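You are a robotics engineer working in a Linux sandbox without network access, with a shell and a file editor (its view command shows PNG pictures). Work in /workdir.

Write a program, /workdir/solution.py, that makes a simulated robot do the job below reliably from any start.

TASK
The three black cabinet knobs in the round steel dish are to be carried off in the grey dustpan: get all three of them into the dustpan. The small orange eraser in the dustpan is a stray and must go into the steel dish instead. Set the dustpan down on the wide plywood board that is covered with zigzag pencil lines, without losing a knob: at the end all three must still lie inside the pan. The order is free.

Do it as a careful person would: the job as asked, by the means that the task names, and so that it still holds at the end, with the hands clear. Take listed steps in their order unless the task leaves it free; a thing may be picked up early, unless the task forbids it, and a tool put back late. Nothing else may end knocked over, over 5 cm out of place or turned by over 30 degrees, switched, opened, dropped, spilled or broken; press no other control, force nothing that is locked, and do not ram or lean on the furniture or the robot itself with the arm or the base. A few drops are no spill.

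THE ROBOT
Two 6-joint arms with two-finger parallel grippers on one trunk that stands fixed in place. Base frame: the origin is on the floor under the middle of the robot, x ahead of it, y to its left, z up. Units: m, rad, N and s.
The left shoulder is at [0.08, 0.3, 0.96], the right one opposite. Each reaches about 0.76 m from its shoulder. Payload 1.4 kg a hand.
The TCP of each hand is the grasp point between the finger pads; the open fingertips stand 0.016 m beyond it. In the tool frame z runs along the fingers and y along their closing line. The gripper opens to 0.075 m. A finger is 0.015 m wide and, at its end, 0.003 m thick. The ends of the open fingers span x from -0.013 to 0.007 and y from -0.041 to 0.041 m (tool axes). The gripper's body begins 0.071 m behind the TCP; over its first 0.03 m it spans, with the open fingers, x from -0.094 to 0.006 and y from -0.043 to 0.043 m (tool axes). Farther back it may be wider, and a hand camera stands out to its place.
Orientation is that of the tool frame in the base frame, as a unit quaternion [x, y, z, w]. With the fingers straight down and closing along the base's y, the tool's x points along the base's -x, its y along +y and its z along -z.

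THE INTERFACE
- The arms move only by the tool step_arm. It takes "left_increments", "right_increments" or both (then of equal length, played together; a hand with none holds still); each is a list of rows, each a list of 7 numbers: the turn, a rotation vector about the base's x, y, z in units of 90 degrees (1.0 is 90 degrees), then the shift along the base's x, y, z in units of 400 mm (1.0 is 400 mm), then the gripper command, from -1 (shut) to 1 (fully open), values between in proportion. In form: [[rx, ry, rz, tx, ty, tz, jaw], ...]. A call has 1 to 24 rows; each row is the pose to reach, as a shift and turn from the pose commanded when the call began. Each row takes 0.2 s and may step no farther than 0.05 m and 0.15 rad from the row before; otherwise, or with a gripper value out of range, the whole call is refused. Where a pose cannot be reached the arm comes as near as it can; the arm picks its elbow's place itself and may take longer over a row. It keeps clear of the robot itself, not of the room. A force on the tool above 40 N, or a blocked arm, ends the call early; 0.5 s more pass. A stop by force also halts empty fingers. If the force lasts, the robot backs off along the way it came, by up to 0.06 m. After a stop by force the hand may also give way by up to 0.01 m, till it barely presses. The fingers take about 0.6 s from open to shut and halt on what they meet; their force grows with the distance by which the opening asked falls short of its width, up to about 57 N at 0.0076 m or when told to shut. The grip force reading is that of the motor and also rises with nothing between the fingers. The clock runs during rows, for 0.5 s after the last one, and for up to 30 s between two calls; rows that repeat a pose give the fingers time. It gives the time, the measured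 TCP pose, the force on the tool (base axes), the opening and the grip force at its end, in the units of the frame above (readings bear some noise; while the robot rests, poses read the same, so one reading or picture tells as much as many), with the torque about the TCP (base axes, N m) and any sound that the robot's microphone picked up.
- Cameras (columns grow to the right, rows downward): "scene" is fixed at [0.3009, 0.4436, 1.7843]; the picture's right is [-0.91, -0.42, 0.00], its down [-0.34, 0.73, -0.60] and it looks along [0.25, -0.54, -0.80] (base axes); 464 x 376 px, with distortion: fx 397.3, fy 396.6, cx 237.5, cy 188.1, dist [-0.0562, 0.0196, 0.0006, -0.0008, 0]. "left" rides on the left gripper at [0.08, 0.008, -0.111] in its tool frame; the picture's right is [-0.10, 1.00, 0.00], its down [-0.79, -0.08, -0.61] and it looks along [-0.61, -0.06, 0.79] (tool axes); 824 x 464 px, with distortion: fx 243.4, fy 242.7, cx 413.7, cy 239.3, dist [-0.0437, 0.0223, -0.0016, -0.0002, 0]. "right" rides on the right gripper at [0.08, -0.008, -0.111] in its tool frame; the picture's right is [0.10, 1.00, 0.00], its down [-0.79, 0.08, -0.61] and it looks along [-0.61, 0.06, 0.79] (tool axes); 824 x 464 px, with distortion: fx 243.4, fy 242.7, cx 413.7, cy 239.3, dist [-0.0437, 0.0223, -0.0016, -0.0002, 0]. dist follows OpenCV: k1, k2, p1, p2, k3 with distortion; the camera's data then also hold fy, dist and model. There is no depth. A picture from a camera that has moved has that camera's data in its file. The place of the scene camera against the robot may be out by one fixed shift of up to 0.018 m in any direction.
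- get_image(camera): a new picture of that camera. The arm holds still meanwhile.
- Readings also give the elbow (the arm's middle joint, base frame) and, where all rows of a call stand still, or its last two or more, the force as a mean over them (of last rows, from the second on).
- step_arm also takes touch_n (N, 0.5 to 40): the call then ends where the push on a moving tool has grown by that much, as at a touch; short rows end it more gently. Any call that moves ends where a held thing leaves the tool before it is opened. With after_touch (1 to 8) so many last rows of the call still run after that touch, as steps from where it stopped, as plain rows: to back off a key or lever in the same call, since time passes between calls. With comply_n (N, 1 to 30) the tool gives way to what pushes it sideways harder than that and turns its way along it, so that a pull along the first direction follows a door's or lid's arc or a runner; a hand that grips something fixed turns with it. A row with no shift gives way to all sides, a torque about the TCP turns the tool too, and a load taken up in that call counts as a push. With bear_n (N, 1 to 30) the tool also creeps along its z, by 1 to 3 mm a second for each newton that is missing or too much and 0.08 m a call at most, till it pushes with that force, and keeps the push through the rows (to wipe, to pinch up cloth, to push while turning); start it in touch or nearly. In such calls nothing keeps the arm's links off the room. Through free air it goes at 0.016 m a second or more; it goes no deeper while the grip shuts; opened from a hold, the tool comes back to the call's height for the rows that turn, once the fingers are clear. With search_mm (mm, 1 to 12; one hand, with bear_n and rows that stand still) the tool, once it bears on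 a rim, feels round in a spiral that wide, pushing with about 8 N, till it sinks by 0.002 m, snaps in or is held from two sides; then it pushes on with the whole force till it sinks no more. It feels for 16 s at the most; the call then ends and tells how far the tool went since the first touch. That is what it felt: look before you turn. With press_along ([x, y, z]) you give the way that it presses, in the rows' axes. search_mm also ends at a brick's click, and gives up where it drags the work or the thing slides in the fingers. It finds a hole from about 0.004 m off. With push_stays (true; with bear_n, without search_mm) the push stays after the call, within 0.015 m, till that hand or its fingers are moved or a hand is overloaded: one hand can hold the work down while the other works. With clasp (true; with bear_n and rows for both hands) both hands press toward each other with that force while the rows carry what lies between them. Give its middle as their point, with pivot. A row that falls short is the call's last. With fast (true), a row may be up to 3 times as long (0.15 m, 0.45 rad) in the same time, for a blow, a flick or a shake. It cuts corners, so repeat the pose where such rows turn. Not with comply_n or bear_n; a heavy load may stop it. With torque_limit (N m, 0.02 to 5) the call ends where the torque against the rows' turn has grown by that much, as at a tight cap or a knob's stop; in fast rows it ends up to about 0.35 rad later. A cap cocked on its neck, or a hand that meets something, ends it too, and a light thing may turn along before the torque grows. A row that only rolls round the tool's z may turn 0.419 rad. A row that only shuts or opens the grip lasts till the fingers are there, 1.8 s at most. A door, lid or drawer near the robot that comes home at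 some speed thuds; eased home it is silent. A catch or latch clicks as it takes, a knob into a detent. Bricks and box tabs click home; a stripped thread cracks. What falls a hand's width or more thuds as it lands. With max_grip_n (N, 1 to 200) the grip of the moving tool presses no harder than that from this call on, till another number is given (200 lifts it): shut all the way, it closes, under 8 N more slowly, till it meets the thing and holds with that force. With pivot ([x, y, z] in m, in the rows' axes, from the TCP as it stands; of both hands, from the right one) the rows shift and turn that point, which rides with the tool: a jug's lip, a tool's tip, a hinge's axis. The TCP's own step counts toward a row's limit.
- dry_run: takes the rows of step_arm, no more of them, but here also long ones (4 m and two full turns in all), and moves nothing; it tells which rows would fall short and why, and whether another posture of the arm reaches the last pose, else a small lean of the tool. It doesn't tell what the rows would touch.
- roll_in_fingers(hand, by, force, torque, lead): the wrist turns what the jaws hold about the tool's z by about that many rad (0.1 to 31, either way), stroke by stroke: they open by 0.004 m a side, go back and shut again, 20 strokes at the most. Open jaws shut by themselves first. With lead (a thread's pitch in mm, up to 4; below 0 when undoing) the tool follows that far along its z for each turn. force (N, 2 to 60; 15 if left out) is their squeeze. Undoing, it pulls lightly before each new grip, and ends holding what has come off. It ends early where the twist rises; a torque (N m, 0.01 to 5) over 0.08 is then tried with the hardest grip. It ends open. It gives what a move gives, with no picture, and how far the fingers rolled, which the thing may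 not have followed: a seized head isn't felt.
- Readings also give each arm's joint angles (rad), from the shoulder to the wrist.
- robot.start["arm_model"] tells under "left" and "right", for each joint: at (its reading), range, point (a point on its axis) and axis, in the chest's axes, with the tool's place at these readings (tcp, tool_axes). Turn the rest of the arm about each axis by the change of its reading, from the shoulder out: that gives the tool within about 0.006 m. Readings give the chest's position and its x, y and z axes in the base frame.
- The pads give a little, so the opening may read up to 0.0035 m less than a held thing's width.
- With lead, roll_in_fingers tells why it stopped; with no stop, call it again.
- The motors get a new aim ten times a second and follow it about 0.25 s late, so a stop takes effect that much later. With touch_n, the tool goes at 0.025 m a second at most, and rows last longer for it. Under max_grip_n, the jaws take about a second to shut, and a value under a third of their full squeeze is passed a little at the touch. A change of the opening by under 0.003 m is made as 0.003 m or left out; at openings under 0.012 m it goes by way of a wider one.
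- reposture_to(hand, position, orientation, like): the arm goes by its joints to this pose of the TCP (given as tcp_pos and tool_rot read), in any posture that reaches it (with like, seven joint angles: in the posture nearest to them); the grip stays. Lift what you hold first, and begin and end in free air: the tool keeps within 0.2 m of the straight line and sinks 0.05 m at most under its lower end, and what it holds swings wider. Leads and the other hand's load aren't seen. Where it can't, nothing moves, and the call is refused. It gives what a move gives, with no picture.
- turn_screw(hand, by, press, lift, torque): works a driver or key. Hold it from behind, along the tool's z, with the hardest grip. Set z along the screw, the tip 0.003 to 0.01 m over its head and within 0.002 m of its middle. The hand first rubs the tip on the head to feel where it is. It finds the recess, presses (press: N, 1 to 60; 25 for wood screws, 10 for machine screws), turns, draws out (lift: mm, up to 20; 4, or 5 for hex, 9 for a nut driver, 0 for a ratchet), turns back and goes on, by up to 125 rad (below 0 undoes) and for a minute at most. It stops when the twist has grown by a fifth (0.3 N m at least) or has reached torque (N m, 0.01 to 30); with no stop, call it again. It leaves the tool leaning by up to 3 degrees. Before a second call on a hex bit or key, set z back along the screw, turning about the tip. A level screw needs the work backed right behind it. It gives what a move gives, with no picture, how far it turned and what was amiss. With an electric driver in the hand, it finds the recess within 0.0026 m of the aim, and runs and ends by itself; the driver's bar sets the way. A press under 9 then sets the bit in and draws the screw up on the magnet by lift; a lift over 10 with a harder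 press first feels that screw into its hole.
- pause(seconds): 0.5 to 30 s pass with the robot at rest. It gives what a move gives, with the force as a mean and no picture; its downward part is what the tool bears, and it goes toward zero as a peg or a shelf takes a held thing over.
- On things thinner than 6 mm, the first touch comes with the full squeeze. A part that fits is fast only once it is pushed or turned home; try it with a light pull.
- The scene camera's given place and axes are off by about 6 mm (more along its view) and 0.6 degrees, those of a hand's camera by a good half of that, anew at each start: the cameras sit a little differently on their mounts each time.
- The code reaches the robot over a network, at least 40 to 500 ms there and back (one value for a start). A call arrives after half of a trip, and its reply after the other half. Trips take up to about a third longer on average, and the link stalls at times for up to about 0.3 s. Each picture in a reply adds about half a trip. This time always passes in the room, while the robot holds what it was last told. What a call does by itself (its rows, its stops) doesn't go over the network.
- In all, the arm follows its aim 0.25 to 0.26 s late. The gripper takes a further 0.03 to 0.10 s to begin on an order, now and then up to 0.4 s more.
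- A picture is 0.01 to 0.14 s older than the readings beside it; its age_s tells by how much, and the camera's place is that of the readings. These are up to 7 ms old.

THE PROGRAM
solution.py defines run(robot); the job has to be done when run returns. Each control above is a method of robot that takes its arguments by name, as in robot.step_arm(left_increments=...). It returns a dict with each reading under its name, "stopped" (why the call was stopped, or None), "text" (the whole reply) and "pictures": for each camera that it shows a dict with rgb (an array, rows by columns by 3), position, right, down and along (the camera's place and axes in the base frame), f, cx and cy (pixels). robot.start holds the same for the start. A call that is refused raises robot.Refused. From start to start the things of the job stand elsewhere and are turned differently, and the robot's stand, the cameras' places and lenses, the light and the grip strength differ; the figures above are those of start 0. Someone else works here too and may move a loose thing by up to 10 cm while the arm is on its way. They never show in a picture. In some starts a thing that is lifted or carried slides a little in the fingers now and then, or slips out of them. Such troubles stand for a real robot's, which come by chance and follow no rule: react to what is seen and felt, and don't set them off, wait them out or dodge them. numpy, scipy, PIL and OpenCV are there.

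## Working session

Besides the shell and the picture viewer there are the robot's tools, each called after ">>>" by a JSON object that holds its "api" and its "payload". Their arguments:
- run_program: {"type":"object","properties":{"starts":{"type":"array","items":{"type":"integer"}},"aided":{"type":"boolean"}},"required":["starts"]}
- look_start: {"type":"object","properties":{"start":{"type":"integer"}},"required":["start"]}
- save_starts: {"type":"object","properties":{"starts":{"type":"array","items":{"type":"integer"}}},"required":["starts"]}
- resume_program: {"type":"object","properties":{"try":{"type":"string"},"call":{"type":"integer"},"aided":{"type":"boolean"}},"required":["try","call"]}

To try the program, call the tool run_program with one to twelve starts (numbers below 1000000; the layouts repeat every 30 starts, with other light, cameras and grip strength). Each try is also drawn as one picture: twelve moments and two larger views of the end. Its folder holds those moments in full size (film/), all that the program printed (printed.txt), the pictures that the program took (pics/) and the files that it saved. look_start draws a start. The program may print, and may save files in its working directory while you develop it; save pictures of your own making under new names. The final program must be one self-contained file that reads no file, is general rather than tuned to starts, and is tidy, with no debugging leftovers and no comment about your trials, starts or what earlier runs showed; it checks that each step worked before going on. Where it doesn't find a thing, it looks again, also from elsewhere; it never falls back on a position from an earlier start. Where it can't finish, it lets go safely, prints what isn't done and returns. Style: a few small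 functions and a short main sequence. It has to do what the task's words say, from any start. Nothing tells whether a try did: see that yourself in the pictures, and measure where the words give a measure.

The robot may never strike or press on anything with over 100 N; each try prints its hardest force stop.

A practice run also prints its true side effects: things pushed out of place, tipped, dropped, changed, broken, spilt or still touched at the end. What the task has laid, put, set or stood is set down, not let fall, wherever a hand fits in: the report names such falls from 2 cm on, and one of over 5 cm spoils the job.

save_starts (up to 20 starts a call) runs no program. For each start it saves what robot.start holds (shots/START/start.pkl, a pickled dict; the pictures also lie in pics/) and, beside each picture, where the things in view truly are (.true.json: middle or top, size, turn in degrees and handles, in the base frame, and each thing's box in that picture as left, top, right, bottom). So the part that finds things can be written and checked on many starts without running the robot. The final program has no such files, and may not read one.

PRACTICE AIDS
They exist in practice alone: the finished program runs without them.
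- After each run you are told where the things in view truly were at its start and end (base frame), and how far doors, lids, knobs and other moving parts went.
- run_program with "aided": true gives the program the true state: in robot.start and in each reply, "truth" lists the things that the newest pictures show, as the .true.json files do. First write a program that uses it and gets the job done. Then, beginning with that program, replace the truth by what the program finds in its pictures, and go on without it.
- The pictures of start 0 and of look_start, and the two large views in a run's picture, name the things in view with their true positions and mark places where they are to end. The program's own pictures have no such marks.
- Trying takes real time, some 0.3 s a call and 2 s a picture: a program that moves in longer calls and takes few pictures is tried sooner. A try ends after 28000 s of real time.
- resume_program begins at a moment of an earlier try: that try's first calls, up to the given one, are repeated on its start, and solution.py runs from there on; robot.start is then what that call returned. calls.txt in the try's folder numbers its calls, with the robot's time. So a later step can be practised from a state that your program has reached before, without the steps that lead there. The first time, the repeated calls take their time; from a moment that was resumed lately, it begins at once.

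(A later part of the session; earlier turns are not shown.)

```bash
cd /workdir; sed -n 1,520p dev/final.py
```

```text
"""Puts the knobs into the dustpan and the eraser into the dish, then sets the dustpan on the pencilled board.

The left arm sorts the small parts; the right arm carries the pan by its side wall. Each arm sees through its
own hand camera: fitting the outlines of pan, dish and board gives their poses and the arm's own error.
A pose is (x, y, z, turn about x, turn about y, yaw); the place of a small part is (x, y, z, yaw, tilt).
"""
from collections import Counter, namedtuple

import cv2
import numpy as np
from scipy.spatial.distance import cdist
from scipy.spatial.transform import Rotation as Rot

BENCH = 0.9                     # height of the bench top
UP = np.array([0, 0, 1.0])
TIP = np.array([0, 0, 0.012])   # the middle between the fingertips, in the tool frame
OPEN = 0.075
REACH = 0.492                   # from shoulder to wrist, with the elbow still bent
HOVER = 0.034                   # how far above its goal the hand waits for the last look
WEDGED = 7                      # a grip that costs more leaves the fingers no room
ROW = {'pan': 1, 'dish': 2, 'board': 3}
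FLOOR = {'board': 0.018, 'dish': 0.014, 'pan': 0.0035}
HOME = {'knob': 'pan', 'eraser': 'dish'}
COUNT = {'knob': 3, 'eraser': 1}
RELAY = np.array([0.585, 0, BENCH, 0, 0, 0])    # a spot that both arms reach
WALL_GRIPS = np.array([(x, -0.12, 0.028) for x in (0.02, 0.045, 0)])    # on the pan's right wall, in its frame
LOOKOUTS = {'left': [(.44, .22, 1.09, -.14), (.47, .1, 1.06, -.3), (.46, .33, 1.07, -.3), (.4, .2, 1.13, 0)],
            'right': [(.44, -.2, 1.09, .14), (.45, -.36, 1.09, 0), (.47, -.1, 1.06, .3), (.4, -.28, 1.13, -.15)]}
RANDOM = np.random.default_rng(0)

Part = namedtuple('Part', 'name place score')
Grip = namedtuple('Grip', 'slant offset opening width')
Load = namedtuple('Load', 'name height tilt origin')


class Unfinished(Exception):
    """A part of the job could not be done."""


# ---------------------------------------------------------------- shapes

def grid(*axes):
    return np.stack(np.meshgrid(*axes, indexing='ij'), -1).reshape(-1, len(axes))


def circle(radius, z, n):
    angles = np.arange(n) * 2 * np.pi / n
    return np.c_[radius * np.cos(angles), radius * np.sin(angles), np.full(n, z)]


def arc(radius, z):
    return circle(radius, z, 36)[np.arange(-7, 8)]


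def box(x, y, z):
    return [(x, y, z), (-x, y, z), (-x, -y, z), (x, -y, z)]


def along(corners, n):
    """n points on each side of a chain of corners."""
    return np.concatenate([np.linspace(a, b, n + 2)[1:-1] for a, b in zip(corners, corners[1:])])


def rim(x, y, z, n):
    return along(box(x, y, z) + [(x, y, z)], n)


def pan_rim(x, y, n):
    half = [(-.07, y, .016), (.03, y, .047), (x, y, .047)]
    return along(half + [(x, 0, .047)] + [(a, -b, c) for a, b, c in half[::-1]], n)


def mirrored(rows):
    return rows + [np.multiply(row, [1, -1, 1]) for row in rows]


def loop(points, facing=0):
    return [(a, b, facing * np.cross(np.subtract(b, a), UP)) for a, b in zip(points, np.roll(points, -1, 0))]


def wire(segments, gap=0.008):
    """An outline: rows of (point, direction, side from which it shows) along the segments."""
    rows = []
    for a, b, side in segments:
        run = np.subtract(b, a)
        length = np.linalg.norm(run)
        n = max(1, round(length / gap))
        rows += [[a + run * (k + 0.5) / n, run / length, side] for k in range(n)]
    return np.array(rows, float)


def finger(opening, side):
    """The outline of one finger in the tool frame."""
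    y = opening / 2
    outer = [(.005, y + .003, .011), (.005, y + .006, -.006), (.005, y + .0205, -.043)]
    inner = [(.003, y, .0163), (-.006, y, .0168), (-.028, y, -.013)]
    return wire([(*np.multiply(line[k:k + 2], [1, side, 1]), ANY) for line in (outer, inner) for k in (0, 1)], 0.003)


def fingers(opening):
    return np.concatenate([finger(opening, 1), finger(opening, -1)])


ANY = (0, 0, 0)
CAMERA_CASE = grid([.1], np.linspace(-.03, .03, 9), [-.1, -.115, -.13])
OUTLINES = {
    'pan': wire(mirrored([
        ((-.1335, 0, .001), (-.1335, .121, .001), ANY), ((-.094, 0, .0158), (-.094, .119, .0158), ANY),
        ((.083, 0, .0473), (.083, .121, .0473), ANY), ((.08, 0, .003), (.08, .119, .003), (-1, 0, 0)),
        ((-.0843, .121, .0119), (.03, .121, .0473), ANY), ((.03, .121, .0473), (.083, .121, .0473), ANY),
        ((0, .119, .003), (.08, .119, .003), (0, -1, -.15)), ((.08, .119, .003), (.08, .119, .047), (-.05, -1, 0))])),
    'dish': wire(loop(circle(.0735, .041, 48))),
    'board': wire(loop(box(.15, .1, .018)) + loop(box(.15, .1, 0), 1), 0.012),
}
# The tops of things that the fingers must keep off; walls are made thick on the side away from the fingers.
BODIES = {
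    'in pan': np.concatenate([pan_rim(.08 + out, .119 + out, 30) for out in (0, .005, .01, .015)]),
    'by pan': np.concatenate([pan_rim(.083 - out, .122 - out, 30) for out in (0, .005, .01, .015, .02)]),
    'in dish': np.concatenate([circle(r, min(.042, 2 * r - .104), 90) for r in np.arange(.061, .09, .004)]),
    'by dish': np.concatenate([circle(r, .042, 90) for r in np.arange(.051, .076, .004)]),
    'knob': np.r_[circle(.015, .009, 24), circle(.009, .025, 14), circle(.003, .025, 4)],
    'tipped knob': np.r_[circle(.017, .02, 24), circle(.01, .03, 14), circle(.003, .03, 4)],
    'eraser': grid(np.linspace(-.038, .038, 17), np.linspace(-.011, .011, 5), [.012]),
}
# A cue is (map, points, other points, step): the map is higher by about that step at the first points.
CUES = {
    'pan': [('pale', pan_rim(.065, .105, 3), pan_rim(.11, .138, 3), .3),
            ('dark', along([(-.112, -.12, .008), (-.112, .12, .008)], 8),
             along([(-.07, -.12, .003), (-.07, .12, .003)], 8), .3)],
    'dish': [('pale', arc(.069, .028), arc(.095, .041), .2), ('pale', arc(.069, .028), arc(.05, .014), .2),
             ('lined', circle(.072, .041, 24), circle(.09, .041, 24), .04)],
    'board': [('pale', rim(.138, .088, .018, 7), rim(.17, .12, .009, 7), .08),
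              ('lined', grid(np.linspace(-.11, .11, 9), [-.035, .035], [.018]),
               grid(np.linspace(-.11, .11, 9), [-.082, .082], [.018]), .015)],
    'knob': [('dark', circle(.005, .0125, 8), circle(.025, .01, 8), .8)],
    'eraser': [('orange', circle(.003, .012, 8), circle(.035, .01, 8), .35)],
}
YAWS = {'pan': np.arange(-.75, .8, .15), 'dish': [0], 'board': np.arange(0, np.pi, .13)}
# (yaw, tilt) of a part; a knob may stand, stand on its flange, lean or lie on its side.
POSTURES = {'knob': np.r_[[(0, 0), (0, np.pi)], grid(np.arange(12) * np.pi / 6, [1.05, 1.88])],
            'eraser': grid(np.arange(-1.55, 1.55, .1), [0])}
# A knob's head, stem and flange as ellipsoids: offset along its axis, radius, half length.
KNOB = np.array([(-.0085, .0148, .0066), (.004, .0055, .009), (.0115, .0087, .001)])
# The top edge of a container's walls, and the factors that give their foot.
WALLS = {'pan': (np.r_[pan_rim(.081, .12, 10), along([(-.094, -.13, .016), (-.094, .13, .016)], 12)], [1, 1, 0]),
         'dish': (circle(.0735, .041, 40), [.82, .82, 0])}


def rotation(pose):
    return Rot.from_rotvec([pose[3], pose[4], 0]) * Rot.from_rotvec([0, 0, pose[5]])


def at(pose, points):
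    return pose[:3] + rotation(pose).apply(points)


def local(pose, points):
    return (points[..., :3] - pose[:3]) @ rotation(pose).as_matrix()


def placed(outline, pose):
    world = outline @ rotation(pose).as_matrix().T
    world[:, 0] += pose[:3]
    return world


def spread(points, places):
    """The points of a shape at each of many places."""
    c, s = np.cos(places[:, 3:4]), np.sin(places[:, 3:4])
    x, y, z = points.T
    return np.stack([c * x - s * y, s * x + c * y, z + 0 * c], -1) + places[:, None, :3]


def towards(yaw, length=1.0):
    return length * np.array([np.cos(yaw), np.sin(yaw), 0])


def unit(vectors):
    return vectors / (np.linalg.norm(vectors, axis=-1, keepdims=True) + 1e-12)


def knob_silhouette(places, eye):
    """For a knob at each of many places, pairs of points inside and outside its silhouette, and which count."""
    yaw, tilt = places[:, 3], places[:, 4]
    axis = np.c_[np.cos(yaw) * np.sin(tilt), np.sin(yaw) * np.sin(tilt), np.cos(tilt)]
    middle = places[:, :3] + 0.0125 * UP
    across = unit(np.cross(axis, middle - eye))
    plane = np.stack([across, unit(np.cross(middle - eye, across))], 1)
    shown = (axis * plane[:, 1]).sum(1, keepdims=True)
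    offset, radius, half = KNOB.T
    centres = np.stack([0 * offset * shown, offset * shown], -1)
    sizes = np.stack([radius + 0 * shown, np.sqrt(radius ** 2 + (half ** 2 - radius ** 2) * shown ** 2)], -1)
    piece = np.repeat([0, 1, 2], [18, 2, 10])
    ring = np.r_[circle(1, 0, 18), circle(1, 0, 2), circle(1, 0, 10)][:, :2]
    edge, normal = centres[:, piece] + ring * sizes[:, piece], unit(ring / sizes[:, piece])
    inside, outside = edge - 0.0016 * normal, edge + 0.0021 * normal
    free = np.linalg.norm((outside[:, :, None] - centres[:, None]) / (sizes[:, None] + 0.0013), axis=3).min(2) > 1
    return middle[:, None] + inside @ plane, middle[:, None] + outside @ plane, free


def eraser_sleeve(places, eye):
    """The same for the eraser's orange sleeve, which sits 1 cm off its middle and gives its place."""
    return spread(rim(.016, .008, .01, 4), places), spread(rim(.029, .018, .009, 4), places), True


# For each small part: the map and step that mark it, its shape, and the least score that counts as a sighting.
MARKS = {'knob': ('black', .8, knob_silhouette, .52), 'eraser': ('orange', .35, eraser_sleeve, .63)}


# ---------------------------------------------------------------- seeing

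def sample(image, uv):
    flat = uv.reshape(-1, uv.shape[-2], 2).astype(np.float32)
    chunks = [cv2.remap(image, flat[k:k + 30000], None, cv2.INTER_LINEAR, borderMode=cv2.BORDER_REPLICATE)
              for k in range(0, len(flat), 30000)]
    return np.concatenate(chunks).reshape(uv.shape[:-1] + image.shape[2:])


class View:
    """A hand camera's picture, with a camera pose that can be corrected."""

    def __init__(self, picture):
        self.picture = picture
        self.log = np.log(cv2.GaussianBlur(picture['rgb'].astype(np.float32), (0, 0), 0.7) + 15)
        self.clear = np.zeros(self.log.shape[:2], np.float32)
        self.clear[3:290, 3:-3] = 1
        self.range = np.full_like(self.clear, 9)
        red, green, blue = np.moveaxis(self.log, 2, 0)
        grey = self.log.mean(2)
        lines = np.minimum(cv2.morphologyEx(grey, cv2.MORPH_BLACKHAT, np.ones((5, 5))), 0.15)
        self.maps = {'dark': -grey, 'black': blue - 2 * red, 'pale': cv2.GaussianBlur(blue - red, (0, 0), 1.2),
                     'lined': cv2.GaussianBlur(lines, (0, 0), 2), 'orange': np.minimum(red - green, green - blue)}
        self.aim(np.zeros(6))

    def aim(self, error):
        p = self.picture
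        self.eye = p['position'] + error[:3]
        self.axes = rotation(error).as_matrix() @ np.array([p['right'], p['down'], p['along']]).T

    def project(self, points):
        p = self.picture
        c = (points - self.eye) @ self.axes
        depth = np.maximum(c[..., 2], 1e-4)
        x, y = c[..., 0] / depth, c[..., 1] / depth
        k1, k2, p1, p2, k3 = p['dist']
        r = np.minimum(x * x + y * y, 5)
        gain = 1 + r * (k1 + r * (k2 + r * k3))
        return np.stack([p['f'] * (x * gain + 2 * p1 * x * y + p2 * (r + 2 * x * x)) + p['cx'],
                         p['fy'] * (y * gain + 2 * p2 * x * y + p1 * (r + 2 * y * y)) + p['cy']], -1)

    def hide(self, points):
        hull = cv2.convexHull(np.clip(self.project(points), -2000, 2000).astype(np.int32))
        cv2.fillConvexPoly(self.clear, hull, 0)
        cv2.polylines(self.clear, [hull], True, 0, 6)

    def distance(self, points):
        return np.linalg.norm((points - self.eye)[..., :2], axis=-1)

    def screen(self, panels):
        """Notes for each pixel how far the camera sees before an upright panel blocks it."""
        self.range[:] = 9
        for panel in sorted(panels, key=lambda panel: -self.distance(panel[0])):
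            corners = self.project(panel).round().astype(np.int32)
            if abs(corners).max() < 1500:
                cv2.fillConvexPoly(self.range, corners, self.distance(panel[0]))
                cv2.polylines(self.range, [corners], True, self.distance(panel[0]), 2)

    def trace(self, outline):
        """The pixels of a placed outline, its normals there, and which of its points can be seen."""
        points = outline[:, 0]
        uv = self.project(points)
        run = self.project(points + 1e-3 * outline[:, 1]) - uv
        normal = run[:, ::-1] * [1, -1] / (np.linalg.norm(run, axis=1, keepdims=True) + 1e-9)
        facing = ((self.eye - points) * outline[:, 2]).sum(1) >= 0
        return uv, normal, facing & (sample(self.clear, uv) > 0.9)

    def contrast(self, uv, across, ahead):
        jump = sum(sample(self.log, uv + across + k * ahead) - sample(self.log, uv - across + k * ahead)
                   for k in (-1.5, 0, 1.5)) / 3
        return jump.mean(2) ** 2 + (2.5 * (jump[..., 0] - jump[..., 2])) ** 2

    def edges(self, outline, reach):
        """For each point of a placed outline the best edge within reach, with a weight."""
        uv, normal, seen = self.trace(outline)
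        span = np.maximum(2, reach * self.picture['f'] / np.linalg.norm(outline[:, 0] - self.eye, axis=1))
        steps = np.linspace(-1, 1, 2 * int(np.median(span) * 2) + 1)
        across, ahead = normal[:, None], normal[:, None, ::-1] * [1, -1]
        tried = uv[:, None] + (span[:, None] * steps)[..., None] * across
        sharp, rough = self.contrast(tried, across, ahead), self.contrast(tried, ahead, across)
        weight = np.maximum(sharp - rough, 0) / (sharp + 0.05 ** 2) * (sample(self.clear, tried) > 0.9)
        best = np.arange(len(uv)), (sharp ** 0.15 * weight * (1 - 0.4 * steps ** 2)).argmax(1)
        return tried[best], normal, seen * weight[best], seen, span

    def votes(self, kind, step, these, those, valid=True, unseen=0.0):
        """For rows of point pairs, how far a map is higher by the step at the first points, up to 1."""
        layers = np.dstack([self.maps[kind], self.clear, self.range])
        high, low = (sample(layers, self.project(points)) for points in (these, those))
        _, clear, reach = np.moveaxis(np.minimum(high, low), 2, 0)
        seen = valid & (clear > 0.9) & (reach > self.distance(these) - 0.004)
        return np.where(seen, np.clip((high - low)[..., 0] / step, -0.3, 1), unseen).mean(1)

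    def likeness(self, name, places):
        """How well a thing at each of many places agrees with its cues."""
        return np.mean([self.votes(kind, step, spread(these, places), spread(those, places))
                        for kind, these, those, step in CUES[name]], 0)


def fit(view, outlines, prior, cov, reaches, guess):
    """Adjusts the camera's error (row 0) and the poses (further rows) until the outlines lie on edges.

    Returns the new rows, their covariance and, for each outline, the share of it that found an edge.
    """
    state, stiffness = guess.copy(), np.linalg.inv(cov)
    for reach in reaches:
        view.aim(state[0])
        found = {k: view.edges(placed(outline, state[k]), reach) for k, outline in outlines.items()}
        for _ in range(3):
            view.aim(state[0])
            info, pull, quality = stiffness.copy(), stiffness @ (prior - state).ravel(), {}
            for k, (edge, normal, weight, seen, span) in found.items():
                points = at(state[k], outlines[k][:, 0])
                uv = view.project(points)
                miss = ((edge - uv) * normal).sum(1)
                slope = ((view.project(points + 1e-4 * np.eye(3)[:, None]) - uv) * normal).sum(2).T / 1e-4
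                rows = np.zeros((len(uv), *state.shape))
                rows[:, 0] = -np.c_[slope, np.cross(points - view.eye, slope)]
                rows[:, k] = np.c_[slope, np.cross(points - state[k, :3], slope)]
                rows = rows.reshape(len(uv), -1)
                trust = weight / (1 + (2.5 * miss / span) ** 2) ** 2 / 4
                info += rows.T @ (rows * trust[:, None])
                pull += rows.T @ (trust * miss)
                quality[k] = (weight * (abs(miss) < 0.7 * span)).sum() / max(1, seen.sum())
            state += np.linalg.solve(info, pull).reshape(state.shape)
    view.aim(state[0])
    return state, np.linalg.inv(info), quality


def peaks(places, scores, count, turn=0.0):
    """The indices of the best places that lie well apart."""
    best, scores = [], scores.copy()
    for _ in range(count):
        best.append(scores.argmax())
        gap = (places - places[best[-1]])[:, :4] * [1, 1, 0, turn]
        scores[np.linalg.norm(gap, axis=1) < 0.024] = -9
    return best


class Tracker:
    """A Kalman filter over one hand camera's error, the poses of pan, dish and board, and the error's mean."""

    def __init__(self):
        self.state = np.zeros((5, 6))
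        self.cov = np.diag(np.tile([.005, .005, .005, .05, .05, .05], 5) ** 2)
        self.known, self.seen, self.lost = set(), set(), set()
        self.last = np.full(6, 9.0)
        self.pan_lifted = self.pan_held = False

    def __getitem__(self, name):
        return self.state[ROW[name]]

    def loosened(self, name, pose, shift):
        """State and covariance with one thing started afresh near a pose."""
        state, cov, rows = self.state.copy(), self.cov.copy(), slice(6 * ROW[name], 6 * ROW[name] + 6)
        height, tilt = (.012, .04) if name == 'pan' and self.pan_lifted else (1e-4, 1e-4)
        state[ROW[name]], cov[rows], cov[:, rows] = pose, 0, 0
        cov[rows, rows] = np.diag(np.square([shift, shift, height, tilt, tilt, 6 * shift]))
        return state, cov

    def unsettle(self, shift):
        """Allows for pan, dish and board having been pushed by about this much."""
        self.cov = self.cov + np.diag(np.r_[[0] * 6, [shift, shift, 0, 0, 0, 5 * shift] * 3, [0] * 6] ** 2)

    def in_sight(self, view, name, pose):
        """The points of a thing's outline that the picture should show."""
        outline = placed(OUTLINES[name], pose)
        seen = view.trace(outline)[2]
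        if name == 'board' and 'pan' in self.known:
            rays = view.eye + np.linspace(0.1, 1, 19)[:, None, None] * (outline[:, 0] - view.eye)
            seen &= ~(abs(local(self['pan'], rays) - [-.025, 0, .022]) < [.112, .126, .028]).all(2).any(0)
        return OUTLINES[name][seen]

    def drift(self, view):
        """The farther the hand has moved, the more the camera's error falls back to scatter about its mean."""
        now = np.r_[view.picture['position'], 0.6 * view.picture['along']]
        kept, self.last = 0.98 * np.exp(-np.linalg.norm(now - self.last) / 0.3), now
        change = np.eye(30)
        change[:6, :6], change[:6, 24:] = kept * np.eye(6), (1 - kept) * np.eye(6)
        scatter = np.sqrt(1 - kept ** 2) * np.array([.004, .004, .004, .02, .02, .02])
        self.state = (change @ self.state.ravel()).reshape(5, 6)
        self.cov = change @ self.cov @ change.T + np.diag(np.r_[scatter, [0] * 24] ** 2)
        self.unsettle(0.001)
        view.aim(self.state[0])

    def best_fit(self, view, outlines):
        """Fits from one random guess after another, until the best result is a good one."""
        best, top = None, -1
        for k, guess in enumerate(RANDOM.multivariate_normal(self.state.ravel(), self.cov, 60).reshape(-1, 5, 6)):
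            reaches = [.02, .015, .01, .006, .004, .002, .002][2 * (k % 2):]
            result = fit(view, outlines, self.state, self.cov, reaches, guess if k > 1 else self.state)
            score = sum(quality * len(outlines[row]) for row, quality in result[2].items())
            best, top = (result, score) if score > top else (best, top)
            if k >= 9 and min(best[2].values()) > 0.85:
                break
        return best

    def follow(self, view):
        """Takes in a new picture; things in sight are then `seen` where they were, `lost` or in doubt."""
        self.drift(view)
        names = sorted(self.known - ({'pan'} if self.pan_held else set()))
        outlines = {name: self.in_sight(view, name, self[name]) for name in names}
        self.seen, self.lost = {name for name in names if len(outlines[name]) >= 14}, set()
        while self.seen:
            state, cov, quality = self.best_fit(view, {ROW[name]: outlines[name] for name in sorted(self.seen)})
            worst = min(sorted(self.seen), key=lambda name: quality[ROW[name]])
            if quality[ROW[worst]] > 0.77:
                self.state, self.cov = state, cov
                break
            self.seen.remove(worst)
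            if quality[ROW[worst]] < 0.66:
                self.lost.add(worst)
        view.aim(self.state[0])

    def candidates(self, view, name):
        """Rough (camera error, pose) pairs for a thing from all over the bench."""
        places = grid(np.arange(.42, .84, .012), view.eye[1] + np.arange(-.42, .42, .012), [BENCH], YAWS[name])
        if name == 'pan':
            places[:, 2] += FLOOR['board'] * self.holds('board', places)
        tilts = [0] if self.known else [-.07, 0, .07]
        for error in self.state[0] + grid([0], [0], [0], tilts, tilts, [0]):
            view.aim(error)
            for k in peaks(places, view.likeness(name, places), 8 if self.known else 2, 0.1):
                for jitter in range(3 if name == 'board' else 1):
                    x, y, z, yaw = places[k] + RANDOM.normal(0, [.006, .006, 0, .05]) * jitter
                    yield error, np.array([x, y, z, 0, 0, yaw])

    def search(self, view, name):
        """Looks for a thing anew and takes the best fit if it is a good one."""
        best, row = None, ROW[name]
        for error, pose in self.candidates(view, name):
            state, cov = self.loosened(name, pose, 0.05)
            view.aim(error)
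            outline = self.in_sight(view, name, pose)
            if len(outline) < 0.25 * len(OUTLINES[name]):
                continue
            state, cov, quality = fit(view, {row: outline}, state, cov, [.02, .015, .01, .006, .004, .002, .002],
                                      np.r_[[error], state[1:]])
            likeness = view.likeness(name, state[None, row, [0, 1, 2, 5]])[0]
            if quality[row] > 0.78 and likeness > 0.3 and (best is None or quality[row] + likeness / 2 > best[0]):
                best = quality[row] + likeness / 2, state, cov
        if best:
            self.state, self.cov = best[1:]
            self.known.add(name)
            self.seen.add(name)
        view.aim(self.state[0])

    def holds(self, name, points):
        """Whether points lie over the floor of pan or dish, or over the board."""
        x, y, _ = local(self[name], points).T
        inside = {'pan': (abs(x + .005) < .085) & (abs(y) < .119), 'dish': np.hypot(x, y) < .06,
                  'board': (abs(x) < .15) & (abs(y) < .1)}
        return inside[name] & (name in self.known)

    def ground(self, places):
        height = np.full(len(places), BENCH)
        for name, floor in FLOOR.items():
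            over = self.holds(name, places)
            height[over] = at(self[name], local(self[name], places[over]) * [1, 1, 0] + floor * UP)[:, 2]
        return height

    def walls(self):
        """The walls of pan and dish as narrow panels."""
        for name in self.known & set(WALLS):
            top, foot = (at(self[name], WALLS[name][0] * factor) for factor in (1, WALLS[name][1]))
            yield from np.stack([top, np.roll(top, 1, 0), np.roll(foot, 1, 0), foot], 1)

    def places(self, view, name, centre, reach):
        """Places about a centre, clear of walls, where a spot of a part's colour shows; each in every posture."""
        spots = grid(*(centre[k] + np.arange(-reach[k], reach[k], 0.002) for k in (0, 1)), [BENCH], [0])
        spots[:, 2] = self.ground(spots)
        spots = spots[np.argsort(-view.likeness(name, spots))[:max(300, len(spots) // 50)], :3]
        spots = spots[cdist(spots[:, :2], np.array([*self.walls()])[:, 3, :2]).min(1) > 0.0115]
        return np.c_[np.repeat(spots, len(POSTURES[name]), 0), np.tile(POSTURES[name], (len(spots), 1))]

    def parts(self, view, name, centre, reach):
        """The knobs, or the eraser, that the picture shows; each one found hides what lies behind it."""
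        kind, step, shape, least = MARKS[name]
        view.screen(self.walls())
        places, found = self.places(view, name, centre, reach), []
        pairs = shape(places, view.eye)
        while len(places) and len(found) < COUNT[name]:
            scores = view.votes(kind, step, *pairs, unseen=0.45) - 0.08 * (places[:, 4] > 0)
            k = scores.argmax()
            if scores[k] < least:
                break
            near = (abs(places - places[k]) < [.008, .008, .002, .6, .1]).all(1)
            found.append(Part(name, np.average(places, 0, near * (scores - scores[k] + 0.08).clip(0)), scores[k]))
            view.hide(pairs[0][k])
        return found

    def rests_in(self, part, *names):
        return any(self.holds(name, part.place) for name in names)

    def at_home(self, part):
        return self.rests_in(part, HOME[part.name])

    def refind(self, view, part):
        """A part's exact place, or None if it is no longer about where it was."""
        slack = 0.014 if self.seen else 0.03
        found = self.parts(view, part.name, part.place, (slack + 0.006, slack + 0.006))
        return next((new for new in found if np.hypot(*(new.place - part.place)[:2]) < slack), None)


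# ---------------------------------------------------------------- moving

def turned(yaw, tilt):
    """The tool's orientation with the fingers down, leaning forward by tilt in the direction yaw."""
    return Rot.from_euler('ZY', [yaw, np.pi - tilt])


def yaw_and_tilt(turn):
```

```bash
cd /workdir; sed -n 520,1010p dev/final.py
```

```text
def yaw_and_tilt(turn):
    x, y, z = turn.apply(UP)
    return np.arctan2(y, x), np.arccos(-z)


class Arm:
    """One arm, steered by where its fingertips truly are."""

    def __init__(self, robot, hand):
        self.robot, self.hand, self.reply = robot, hand, robot.start
        self.shoulder = np.array([0.06, 0.3 if hand == 'left' else -0.3])
        self.tracker, self.lookouts = Tracker(), LOOKOUTS[hand]
        self.opening, self.load = OPEN, None
        tcp, turn = self.reading()
        self.camera = turn.inv().apply(robot.start['pictures'][hand]['position'] - tcp)
        self.finger_shift = np.zeros(3)

    @property
    def width(self):
        return self.reply[self.hand + '_grip_width']

    def reading(self):
        return np.array(self.reply[self.hand + '_tcp_pos']), Rot.from_quat(self.reply[self.hand + '_tool_rot'])

    def pose(self):
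        (tcp, read), error = self.reading(), self.tracker.state[0]
        turn = rotation(error) * read
        return tcp + read.apply(self.camera) + error[:3] + turn.apply(TIP + self.finger_shift - self.camera), turn

    def reading_for(self, tip, turn):
        error = self.tracker.state[0]
        read = rotation(error).inv() * turn
        return tip - turn.apply(TIP + self.finger_shift - self.camera) - error[:3] - read.apply(self.camera), read

    def heading(self, point):
        return np.arctan2(*(point[:2] - self.shoulder)[::-1])

    def stretch(self, tip, turn):
        """The distance from shoulder to wrist at a pose."""
        tcp, read = self.reading_for(tip, turn)
        wrist, axis = tcp - read.apply([.0438, 0, .1664]), read.apply(UP)
        out = wrist[:2] - self.shoulder
        link = np.array([axis[:2] @ out / np.linalg.norm(out), axis[2]])
        return np.linalg.norm([np.linalg.norm(out) - .02, wrist[2] - .96] - .074 * link / np.linalg.norm(link))

    def lean(self, stops, least, most=0.77, reach=REACH):
        """The orientation for the first (tip, yaw), tilted just enough to reach them all."""
        for tilt in np.linspace(least, max(least, most), 16):
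            if all(self.stretch(tip, turned(yaw, tilt)) < reach for tip, yaw in stops):
                break
        return turned(stops[0][1], tilt)

    def step(self, shift, spin, row=0.03, **options):
        """Sends one call; False if it was stopped."""
        n = int(np.clip(np.ceil(max(np.linalg.norm(shift) / row, np.linalg.norm(spin) / 0.1)), 1, 24))
        last = np.r_[spin / (np.pi / 2), shift / 0.4]
        rows = [np.r_[last * k / n, 2 * self.opening / OPEN - 1].tolist() for k in range(1, n + 1)]
        self.reply = self.robot.step_arm(**{self.hand + '_increments': rows}, **options)
        return not self.reply['stopped']

    def move(self, tip, turn, row=0.03):
        (tcp, read), (now, facing) = self.reading_for(np.array(tip), turn), self.reading()
        return self.step(tcp - now, (read * facing.inv()).as_rotvec(), row)

    def travel(self, tip, turn, row=0.03):
        """A move that keeps any small surplus of height, since the arm sags after a downward correction."""
        surplus = self.pose()[0][2] - tip[2]
        return self.move(tip + UP * (surplus if 0 < surplus < 0.03 else 0), turn, row)

    def rise(self, height, turn=None, row=0.02):
        tip, now = self.pose()
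        tip[2], (yaw, tilt) = height, yaw_and_tilt(now)
        turn = self.lean([(tip, yaw)], tilt, 0.9, REACH + 0.005) if turn is None else turn
        for _ in range(5):
            if self.pose()[0][2] > height - 0.005 or not self.move(tip, turn, row):
                break

    def lower(self, tip, turn, beyond=0.0, give=0.012):
        """Goes down in ever shorter steps until the tip is there or borne; returns how far above it ended."""
        allowed, lost = 0.045, 0
        for _ in range(25):
            gap = self.pose()[0][2] - tip[2]
            down = np.clip(0.65 * gap, 0.004, 0.03)
            if gap < 0.0015 - beyond or lost > allowed or not self.move(tip + UP * (gap - down), turn, 0.012):
                break
            sunk = gap + tip[2] - self.pose()[0][2]
            allowed, lost = (give, 0) if sunk > 0.3 * down else (allowed, lost + down - sunk)
        return self.pose()[0][2] - tip[2]

    def grip(self, opening, force=200):
        self.opening = opening
        self.step(np.zeros(3), np.zeros(3), max_grip_n=force)
        return self.width

    def holding(self):
        if self.load and self.width < (0.001 if self.load.name == 'pan' else 0.006):
            print('The', self.load.name, 'slipped out of the fingers.')
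            self.load = None
        return self.load is not None

    def release(self):
        self.grip(min(OPEN, max(0.034, self.width + 0.015)))
        self.load = None

    def go_to_lookout(self, number=0):
        x, y, z, yaw = self.lookouts[number]
        self.rise(self.clearance())
        self.opening = OPEN
        self.move((x, y, z), turned(yaw, 0.42))

    def clearance(self):
        """A height at which the hand and its load pass over the rims of pan and dish."""
        return max(BENCH, self.tracker['pan'][2]) + 0.072

    def picture(self):
        return View(self.robot.get_image(camera=self.hand)['pictures'][self.hand])

    def look(self):
        view, (tcp, read) = self.picture(), self.reading()
        for side in (1, -1):
            view.hide(tcp + read.apply(finger(self.width, side)[:, 0] + self.finger_shift))
        if self.load and self.load.name != 'pan':
            view.hide(tcp + read.apply(TIP + self.finger_shift + grid([-.026, .026], [-.018, .018], [-.02, .024])))
        self.tracker.follow(view)
        return view

    def start(self):
        """Lifts the hand over the bench and measures where the camera sees its fingers."""
        tip, turn = self.pose()
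        self.move((min(tip[0], 0.38), tip[1], BENCH + 0.085), turn)
        self.go_to_lookout()
        tcp, read = self.reading()
        prior = np.array([np.zeros(6), [*tcp, 0, 0, 0]])
        cov = np.diag(np.square([1e-5] * 6 + [.004] * 3 + [1e-5] * 3))
        outline = fingers(self.width) @ read.as_matrix().T
        state, _, quality = fit(self.picture(), {1: outline}, prior, cov, [.008, .005, .003, .002, .001], prior)
        if quality[1] > 0.6:
            self.finger_shift = read.inv().apply(state[1, :3] - tcp)


# ---------------------------------------------------------------- the job

def nearby(part, others):
    """How many of the other sightings are of the same kind and at about the same place."""
    return sum(other.name == part.name and np.hypot(*(part.place - other.place)[:2]) < 0.02 for other in others)


def without(parts, part):
    return [other for other in parts if other is not part]


def merged(parts, counts):
    """The best sightings, one for each thing and no more of a kind than there are."""
    kept = []
    for part in sorted(parts, key=lambda part: -part.score):
        if sum(other.name == part.name for other in kept) < counts[part.name] and not nearby(part, kept):
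            kept.append(part)
    return kept


def survey(arm, things, counts):
    """Looks from one lookout after another until the things and the counted parts are found."""
    tracker, parts, found = arm.tracker, [], set()
    tracker.unsettle(0.01)
    for number in range(len(arm.lookouts)):
        arm.go_to_lookout(number)
        view = arm.look()
        for name in things:
            if name not in tracker.seen and name not in found:
                tracker.search(view, name)
        found |= tracker.seen
        if tracker.seen and found >= set(things):
            parts += [part for name in counts if counts[name]
                      for part in tracker.parts(view, name, (0.65, view.eye[1]), (0.18, 0.32))]
            parts = merged(parts, counts)
            if len(parts) == sum(counts.values()):
                break
    if not found >= set(things):
        raise Unfinished('cannot find the ' + ' and the '.join(set(things) - found))
    return parts


def approach(arm, target, update):
    """Comes near a (tip, turn) in stages and updates it from a picture at each; None if that fails."""
    high = arm.pose()[0][2] > target[0][2] + HOVER + 0.02
    for _ in range(5):
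        tip, turn = target
        go, up, back = (arm.travel, 0.062, 0.025) if high else (arm.move, HOVER, 0.006)
        stop = tip - towards(yaw_and_tilt(turn)[0], back) + up * UP
        target = update(arm.look()) if go(stop, turn) else None
        if target is None or not high and np.hypot(*(target[0] - tip + stop - arm.pose()[0])[:2]) < 0.007:
            break
        high = False
    return target


def reached(arm, target, slack):
    """Lowers the open fingers to a target; False if something kept them off it."""
    return target is not None and arm.lower(*target) < slack and np.hypot(*(arm.pose()[0] - target[0])[:2]) < 0.007


def bodies(parts):
    return [spread(BODIES['tipped knob' if part.place[4] else part.name], part.place[None])[0] for part in parts]


def grasp(arm, part, grip):
    """The (tip, turn) that takes a part with a grip; a tipped knob is taken by its head."""
    yaw, tilt = part.place[3:]
    tip, heading = part.place[:3] + grip.offset - towards(yaw, 0.005 * np.sin(tilt)), arm.heading(part.place)
    steepest = 0.77 if part.place[2] > BENCH + 0.001 else 0.88
    return tip, arm.lean([(tip + 0.02 * UP, heading + grip.slant)], 0.5, steepest)


def knob_grips(part, heading):
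    """(offset, opening, width, awkwardness) of the grips by the head and, on an upright knob, by the stem."""
    yaw, tipped = part.place[3], np.sin(part.place[4])
    askew = tipped * np.sin(2 * (heading - yaw))
    yield 0.005 * (1 + tipped) * UP, 0.044 + 0.004 * tipped, 0.0315, 3 * askew ** 2
    if not tipped:
        yield 0.016 * UP, 0.03, 0.0315, 4


def eraser_grips(part, heading, wall_side):
    """The same by the eraser's ends or sides; a grip of no width only rakes its near end away from a wall."""
    yaw, height = part.place[3], 0.007 * UP
    across, askew = np.sin(heading - yaw), np.sin(2 * (heading - yaw))
    if abs(across) > 0.98:
        for ahead in (0.01, -0.01):
            yield towards(yaw, ahead) + height, OPEN, 0.063, 2 + 3 * askew ** 2 + (ahead < 0)
    if abs(across) < 0.65:
        for ahead in (0, -0.012, 0.012):
            yield towards(yaw, ahead) + height, 0.037 + 0.03 * abs(across), 0.0228, 3 * askew ** 2 + abs(ahead) / 0.015
    if 0.45 < wall_side * across < 0.75:
        rake = towards(yaw, -0.025) + towards(yaw + np.pi / 2, 0.005 * wall_side) - towards(heading, 0.008)
        yield rake - towards(heading + np.pi / 2, wall_side * OPEN / 2) + height, OPEN, 0, 4


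def grips_for(arm, part):
    """All grips on a part, slanted and set aside from the plain ones, each with how awkward it is."""
    wall_side = np.sign(local(arm.tracker['pan'], part.place)[1])
    for slant, aside in grid(np.linspace(-1.2, 1.2, 17), [0, -.0035, .0035]):
        heading = arm.heading(part.place) + slant
        plain = knob_grips(part, heading) if part.name == 'knob' else eraser_grips(part, heading, wall_side)
        for offset, opening, width, awkward in plain:
            grip = Grip(slant, offset + towards(heading + np.pi / 2, aside), opening, width)
            yield grip, awkward + (slant / 0.8) ** 2 + abs(aside) / 0.005


def choose_grip(arm, part, others, spice):
    """The grip that leaves the fingers most room and stays in reach, and its cost; spice varies the choice."""
    tracker = arm.tracker
    tops = np.concatenate([at(tracker[name], BODIES[('in ' if tracker.rests_in(part, name) else 'by ') + name])
                           for name in tracker.known & set(WALLS)] + bodies(others))

    def cost(grip):
        tip, turn = grasp(arm, part, grip)
        between = grid([0], np.linspace(-.5, .5, 15) * grip.opening, [.016])
        hand = tip + turn.apply(np.r_[fingers(grip.opening)[:, 0], between, CAMERA_CASE] - TIP)
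        room = np.hypot(cdist(hand[:, :2], tops[:, :2]), np.maximum(0, hand[:, 2:] - tops[:, 2])).min(1)
        crowding = np.exp(-(room / 0.005) ** 2 - (hand[:, 2] - tip[2]) / 0.04).sum()
        return crowding + (max(0, arm.stretch(tip, turn) - REACH) / 0.004) ** 2

    rated = [(grip, awkward + cost(grip)) for grip, awkward in grips_for(arm, part)]
    return min(rated, key=lambda pair: pair[1] + spice * RANDOM.random())


def pick(arm, part, grip):
    """Takes a knob or the eraser and lifts it; False unless it, and nothing else, came up."""
    def update(view):
        new = None if arm.tracker.lost & set(WALLS) else arm.tracker.refind(view, part)
        return new and grasp(arm, new, grip)

    arm.opening = grip.opening
    target = approach(arm, grasp(arm, part, grip), update)
    if reached(arm, target, 0.007):
        if 0.008 < arm.grip(0, 30) < grip.width:
            tip, turn = arm.pose()
            arm.load = Load(part.name, (tip - target[0] + grip.offset)[2], yaw_and_tilt(turn)[1], (tip, turn))
        else:
            arm.release()
    arm.rise(arm.clearance())
    if arm.holding():
        arm.look()
    return arm.holding() and not arm.tracker.lost & set(WALLS)


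def frame_of(tracker, home):
    return tracker[home] if home else RELAY


def free_spot(arm, home, parts):
    """A point on the floor of a home, in its own frame, that is clear of the parts and easy to reach."""
    spots = {'pan': grid(np.arange(-.04, .041, .01), np.arange(-.07, .071, .01), [FLOOR['pan']]),
             'dish': grid([-.008], [0, -.025, .025], [FLOOR['dish']]), None: grid([0, .04], [0], [0])}[home]
    cloud, aside = np.concatenate(bodies(parts)), -0.05 if home == 'pan' else 0

    def merit(spot):
        point = at(frame_of(arm.tracker, home), spot)
        strain = max(0, arm.stretch(point + 0.03 * UP, turned(arm.heading(point), 0.66)) - REACH)
        return min(cdist([point[:2]], cloud[:, :2]).min(), 0.037) - strain + 0.05 * spot[0] - 0.03 * abs(spot[1] - aside)

    return max(spots, key=merit)


def cross_gap(arm, home):
    """Carries the load over the rims where they stand closest, then comes down so that it cannot fall far."""
    pan, dish = arm.tracker['pan'][:3], arm.tracker['dish'][:3]
    way, load = unit((pan - dish) * [1, 1, 0]), arm.load
    start, end = (dish + 0.02 * way, pan - 0.07 * way)[::1 if home == 'pan' else -1]
    high, low = arm.clearance(), BENCH + FLOOR[home] + load.height + HOVER
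    for go, stop, height in ((arm.travel, start, high), (arm.travel, end, high), (arm.move, end, low)):
        tip = np.r_[stop[:2], height]
        if arm.holding():
            go(tip, arm.lean([(tip, arm.heading(tip))], load.tilt), 0.045)


def put(arm, parts):
    """Sets the load down in its home, or between the arms if that is too far; False if it was not set down."""
    tracker, load = arm.tracker, arm.load
    home = HOME[load.name] if HOME[load.name] in tracker.known else None
    spot = free_spot(arm, home, parts)

    def aim():
        tip = at(frame_of(tracker, home), spot) + load.height * UP
        return tip, arm.lean([(tip + 0.02 * UP, arm.heading(tip))], load.tilt)

    def update(view):
        return aim() if arm.holding() and home not in tracker.lost else None

    if tracker.known >= set(WALLS) and not tracker.holds(home, load.origin[0]):
        cross_gap(arm, home)
    target = arm.holding() and approach(arm, aim(), update)
    borne = target and arm.lower(*target, beyond=0.005) < 0.012
    if borne:
        arm.release()
    return borne


def put_back(arm):
    """Returns whatever the hand still holds to where it was taken."""
    if arm.holding():
        tip, turn = arm.load.origin
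        arm.rise(arm.clearance())
        arm.travel(np.r_[tip[:2], arm.clearance()], turn, 0.02)
        arm.lower(tip, turn, beyond=0.005)
        arm.release()


def next_pick(arm, parts, fallen, tried):
    """The next (part, grip) worth trying. A wedged part stays if it is at home or if the pan's going may free it."""
    tracker = arm.tracker
    for part in sorted(parts, key=lambda part: (nearby(part, tried) // 2, part.name != 'knob', part.place[0])):
        done = tracker.at_home(part) and not nearby(part, fallen)
        at_relay = HOME[part.name] not in tracker.known and part.place[1] * np.sign(arm.shoulder[1]) < 0.07
        if done or at_relay or nearby(part, tried) > 3:
            continue
        grip, cost = choose_grip(arm, part, without(parts, part), 2 * nearby(part, tried))
        can_stay = tracker.at_home(part) or tracker.known >= set(WALLS) and not tracker.rests_in(part, *WALLS)
        if arm.stretch(*grasp(arm, part, grip)) < REACH + 0.012 and (cost < WEDGED or not can_stay):
            return part, grip
    return None, None


def sort_parts(arm, things, counts):
    """Brings the parts within reach towards their homes; returns how many of each kind were last seen at home.

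    A part that slips is taken up and set down on a new spot, even if it fell into its home.
    """
    tried, others, fallen, set_down = [], [], [], True
    for _ in range(20):
        parts = survey(arm, things, counts)
        fallen = [part for part in parts if nearby(part, fallen) or not (set_down or nearby(part, others))]
        part, grip = next_pick(arm, parts, fallen, tried)
        if part is None:
            break
        others, fallen = without(parts, part), without(fallen, part)
        set_down = pick(arm, part, grip) and put(arm, parts)
        tried.append(part)
        put_back(arm)
    return Counter(part.name for part in parts if arm.tracker.at_home(part))


def pan_goal(tracker):
    """The pan's pose on the board, turned a little so that the gripped wall comes nearer to the arm."""
    return np.array([*tracker['board'][:3] + [-0.02, 0, FLOOR['board']], 0, 0, -0.3])


def take_pan(arm, spot):
    """Pinches the pan's right wall at a spot; False if the fingers did not close on it."""
    tracker = arm.tracker

    def aim():
        stops = [(at(pose, spot) * [1, 1, 0] + (BENCH + 0.08) * UP, pose[5])
                 for pose in (tracker['pan'], pan_goal(tracker))]
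        return at(tracker['pan'], spot), arm.lean(stops, 0.52, 0.9, REACH + 0.008)

    arm.opening = 0.034
    target = approach(arm, aim(), lambda view: aim() if 'pan' in tracker.seen else None)
    if reached(arm, target, 0.008):
        if 0.001 < arm.grip(0) < 0.008:
            arm.load = Load('pan', spot[2], yaw_and_tilt(target[1])[1], arm.pose())
        else:
            arm.release()
    return arm.holding()


def carry_pan(arm):
    """Carries the held pan low and level to the board and sets it down; False unless the board bore it."""
    tracker, (tip, turn) = arm.tracker, arm.pose()
    start = tracker['pan'] * [1, 1, 1, 0, 0, 1]
    held_at, level = local(tracker['pan'], tip), Rot.from_rotvec([0.035, -0.017, 0])
    held_turn = rotation(tracker['pan']).inv() * turn
    tracker.pan_lifted = tracker.pan_held = True
    for share in np.linspace(0, 1, 7):
        way = pan_goal(tracker) - start
        pose = start + way * [share ** 3 if way[0] > 0 else share, share, 0, 0, 0, share]
        pose[2] = BENCH + 0.04
        if share == 0:
            arm.rise(at(pose, held_at)[2], rotation(pose) * level * held_turn, 0.008)
        elif not arm.move(at(pose, held_at), rotation(pose) * level * held_turn, 0.012):
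            break
        tracker['pan'][:] = pose
        if not arm.holding():
            break
        view = arm.look()
        if 'board' in tracker.lost and share < 0.7:
            tracker.search(view, 'board')
    pose[2], gap = pan_goal(tracker)[2], 1
    if arm.holding():
        gap = arm.lower(at(pose, held_at), rotation(pose) * held_turn, beyond=0.03, give=0.022)
    arm.release()
    tracker.pan_held = False
    tracker.state, tracker.cov = tracker.loosened('pan', pose, 0.008)
    arm.lookouts = sorted(arm.lookouts, key=lambda lookout: np.hypot(*(lookout[:2] - pose[:2])))
    return abs(gap) < 0.009


def pan_on_board(tracker):
    """Whether the pan lies level with its middle well within the board."""
    middle = at(tracker['pan'], circle(0.05, 0, 12) + [0.02, 0, 0])
    return tracker.holds('board', middle).all() and np.hypot(*tracker['pan'][3:5]) < 0.06


def deliver_pan(arm):
    """Carries the pan until it has been set down on the board and is seen to lie there."""
    set_down, misses = False, 0
    for _ in range(8):
        survey(arm, ['pan'] if set_down else ['pan', 'board'], {})
        if set_down and pan_on_board(arm.tracker):
            return
        taken = take_pan(arm, WALL_GRIPS[misses // 2 % 3])
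        misses = 0 if taken else misses + 1
        set_down = taken and carry_pan(arm)
    raise Unfinished('the dustpan is not set down on the board')


def step_aside(arm):
    """Lifts the hand clear of the bench and of the other arm."""
    if arm.pose()[0][2] < BENCH + 0.15:
        arm.go_to_lookout()
    arm.move((0.42, 1.2 * arm.shoulder[1], 1.09), turned(0, 0.42))


def gather_strays(left, right, erasers):
    """Counts the knobs in the delivered pan; the arms pass any part that went astray by way of the bench."""
    left.tracker.known.remove('pan')
    for _ in range(3):
        knobs = sort_parts(right, ['pan'], {'knob': 3, 'eraser': 1 - erasers})['knob']
        if knobs < 3 or not erasers:
            step_aside(right)
            erasers = sort_parts(left, ['dish'], {'knob': 3 - knobs, 'eraser': 1})['eraser']
            step_aside(left)
        if knobs == 3 and erasers:
            return
    raise Unfinished(f'only {knobs} of 3 knobs are seen in the dustpan and {erasers} of 1 eraser in the dish')


def run(robot):
    left, right = Arm(robot, 'left'), Arm(robot, 'right')
    try:
        left.start()
        right.start()
        at_home = sort_parts(left, ['pan', 'dish'], COUNT)
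        step_aside(left)
        deliver_pan(right)
        gather_strays(left, right, at_home['eraser'])
    except (Unfinished, robot.Refused) as reason:
        print('Not done:', reason)
        for arm in (left, right):
            put_back(arm)
            step_aside(arm)
```

```bash
cd /workdir; cat dev/wrap.py; cat dev/tr.sh dev/key.sh dev/k2.sh; cat dev/t32.py
```

```text
# ======================= dev wrapper (not part of the final program) =======================
import pickle as _pk, sys as _sys, time as _time, traceback as _tb
_T = []; _LOG = []; _TRUE = {}; _CALL = [0]; _Q = []
_NAMES = {'dustpan': 'pan', 'steel parts dish': 'dish', 'penciled shelf panel': 'board', 'cabinet knob': 'knob', 'eraser': 'eraser'}
def _w(*a): _T.append(' '.join(str(x) for x in a))
def _r(v, k=1000): return np.round(np.array(v, float) * k).astype(int).tolist()
def _stack():
    f = _sys._getframe(2); out = []
    while f:
        if not f.f_code.co_name.startswith(('_', '<')) and f.f_globals is globals() and f.f_code.co_name not in ('run', 'sort_parts', 'deliver_pan', 'move'): out.append(f.f_code.co_name)
        f = f.f_back
    return '/'.join(out[::-1])
def _truth(o):
    cur = {}
    for t in o.get('truth') or []:
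        if t['name'] in _NAMES and 'centre' in t: cur.setdefault(_NAMES[t['name']], []).append(t)
    out = []
    for n, ts in cur.items():
        for t in ts:
            key = (n, tuple(t['centre']), t['tilt'])
            if key not in _SHOWN: _SHOWN.add(key); out.append('%s %s y%d t%d' % (n, _r(t['centre']), t['yaw'], t['tilt']))
    if out: _w('      TRUE', '; '.join(out))
    _TRUE.update(cur); return cur
_SHOWN = set()
_step, _look, _search, _picture, _best, _refind, _lower, _run = Arm.step, Arm.look, Tracker.search, Arm.picture, Tracker.best_fit, Tracker.refind, Arm.lower, run
def _nstep(s, shift, spin, row=0.03, **kw):
    ok = _step(s, shift, spin, row, **kw); _CALL[0] += 1; o = s.reply; h = s.hand; p, r = s.pose()
    extra = [l[:150] for l in o['text'].split('\n') if not l.startswith(('left_', 'right_', 'time_s', 'chest', 'truth')) and 'joints allow' not in l]
    _w(_CALL[0], '%.0fs' % o['time_s'], h[0], _stack(), 'd', _r(shift), 'at', _r(p), _r(yaw_and_tilt(r), 57.3), 'F', _r(o[h + '_force'], 1), 'Tx', o[h + '_wrist_torque'][0], 'w', s.width, 'q4 %.2f' % o[h + '_joint angles'][3], o['stopped'] or '', extra or '')
    return ok
def _npicture(s):
    o = s.robot.get_image(camera=s.hand); _CALL[0] += 1; p = o['pictures'][s.hand]; s._o = o
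    _LOG.append(dict(call=_CALL[0], hand=s.hand, tag=_stack(), truth=o.get('truth'), reply={k: v for k, v in s.reply.items() if k != 'pictures'},
                     pic={k: v for k, v in p.items() if k != 'rgb'}, before=_pk.dumps(s.tracker.__dict__), shift=s.finger_shift.copy(), load=s.load and s.load.name))
    return View(p)
def _state(t): return ' '.join('%s%s %s y%d t%d' % (n, '' if n in t.seen else '!' if n in t.lost else '?', _r(t[n][:3]), t[n][5] * 57.3, np.hypot(*t[n][3:5]) * 57.3) for n in sorted(t.known))
def _nlook(s):
    _Q.clear(); t0 = _time.time(); v = _look(s); t = s.tracker; _LOG[-1]['after'] = t.state.copy()
    _w(_CALL[0], '   LOOK', _Q, 'err', _r(t.state[0, :3]), _r(t.state[0, 3:], 573), _state(t), '%.1fs' % (_time.time() - t0)); _truth(s._o)
    return v
def _nbest(s, view, outlines):
    b = _best(s, view, outlines); _Q.append({' PDB'[k]: (round(float(q), 2), len(outlines[k])) for k, q in b[2].items()}); return b
def _nsearch(s, view, name):
    _search(s, view, name); _LOG[-1]['after'] = s.state.copy(); _w('      SEARCH', name, name in s.seen, _state(s))
_parts = Tracker.parts
def _nparts(s, view, name, centre, reach):
    f = _parts(s, view, name, centre, reach); _w('      FIND', name, _r(centre[:2]) if reach[0] < .1 else '', '->', ' '.join('%s y%d t%d %.2f;' % (_r(p.place[:3]), p.place[3] * 57.3, p.place[4] * 57.3, p.score) for p in f) or 'None'); return f
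def _nlower(s, *a, **k):
    g = _lower(s, *a, **k); _w('      LOWERED', _r(s.pose()[0] - a[0]))
    if 'truth' in s.robot.start: _npicture(s); _truth(s._o)
    return g
Arm.step, Arm.look, Tracker.search, Arm.picture, Tracker.best_fit, Tracker.parts, Arm.lower = _nstep, _nlook, _nsearch, _npicture, _nbest, _nparts, _nlower
_choose = choose_grip
def choose_grip(arm, part, others, spice):
    g = _choose(arm, part, others, spice); _w('      GRIP', part.name, _r(part.place[:3]), 'slant %.2f' % g[0].slant, _r(g[0].offset), 'open', _r(g[0].opening), 'cost %.1f' % g[1]); return g
def run(robot):
    t0 = _time.time(); _truth(robot.start)
    try: _run(robot)
    except Exception: print(_tb.format_exc()[-900:])
    finally:
        open('trace.txt', 'w').write('\n'.join(_T)); _pk.dump(_LOG, open('log2.pkl', 'wb'))
        print('calls', _CALL[0], 'real %.0fs' % (_time.time() - t0), 'lost', sum('!' in l for l in _T if 'LOOK' in l), 'picks', sum('pick/grip' in l for l in _T), 'backs', sum('put_back/release' in l for l in _T), 'searches', sum('SEARCH' in l for l in _T), 'far', sum('out of reach' in l for l in _T))
#!/bin/bash
# tr.sh RUN FROM TO : trace between calls
awk -v a=$2 -v b=$3 '{ if ($1 ~ /^[0-9]+$/) c=$1; if (c>=a && c<=b) print }' /workdir/runs/$1/trace.txt | sed 's/approach/app/;s/go_to_lookout/lookout/;s/left hand out of reach, approached as far as the arm can//;s/, /,/g;s/np.float64//g' | cut -c1-${4:-185}
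#!/bin/bash
# key.sh RUN pattern : key lines
grep -E "$2" runs/$1/trace.txt | sed 's/, /,/g;s/knob \[[^;]*;* *//g;s/dish \[[^;]*//;s/ F \[/ F[/;s/Tx.* w / w /;s/ q4.*//;s/^ *//' | grep -v '^TRUE *$' | cut -c1-${3:-130}
#!/bin/bash
# k2.sh RUN : knob events from the first test drop to the pan carry
grep -E "GRIP knob|TRUE|FIND knob|pick/grip|TEST|release|held thing|take_pan/grip|LOWERED" runs/$1/trace.txt | awk '/TEST|held thing/{on=1} on{print} /take_pan/{exit}' | sed 's/, /,/g;s/^ *//;s/ F \[.*Tx [-0-9.]* w / w /;s/ q4.*//;s/\(eraser\|pan\|dish\|board\) \[[^;]*;* *//g;s/ d \[[^]]*\]//;s/knob //g' | grep -v "9[4-9][0-9]\] y[-0-9]* t[0-9]*$" | grep -v '^TRUE *$' | cut -c1-${2:-125}
import re,sys,numpy as np
for run in sys.argv[1:]:
    L=open(f'/workdir/runs/{run}/trace.txt').read().split('\n'); print('==',run)
    cur=None
    for l in L:
        m=re.match(r'(\d+) (\d+)s ([lr]) (\S+) d .* at \[(.*?)\] .* w (\S+)',l)
        if 'TEST DROP' in l: print('   drop at',last,'t',t); cur=None
        if not m: continue
        p=np.array(eval(m[5])); t=int(m[2]); last=p
        if 'held thing' in l: print('   slip at',p,'t',t); cur=None
        if m[4].endswith('pick/grip') and .026<float(m[6])<.031 or m[4].endswith('pick/grip') and .012<float(m[6])<.019 or m[4].endswith('pick/grip') and .023<float(m[6])<.026:
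            cur=[p] if p[2]<918 else None; t0=t; w=m[6]
        elif cur is not None:
            cur.append(p)
            if 'release' in m[4]:
                c=np.array(cur)-cur[0]; print('   repick',cur[0],'t',t0,'w',w,'maxlift',c[:,2].max(),'max3d %.0f'%np.linalg.norm(c,axis=1).max(),'maxlat %.0f'%np.linalg.norm(c[:,:2],axis=1).max(),'moved %.0f'%np.linalg.norm(c[-1]),'held',t-t0); cur=None
```

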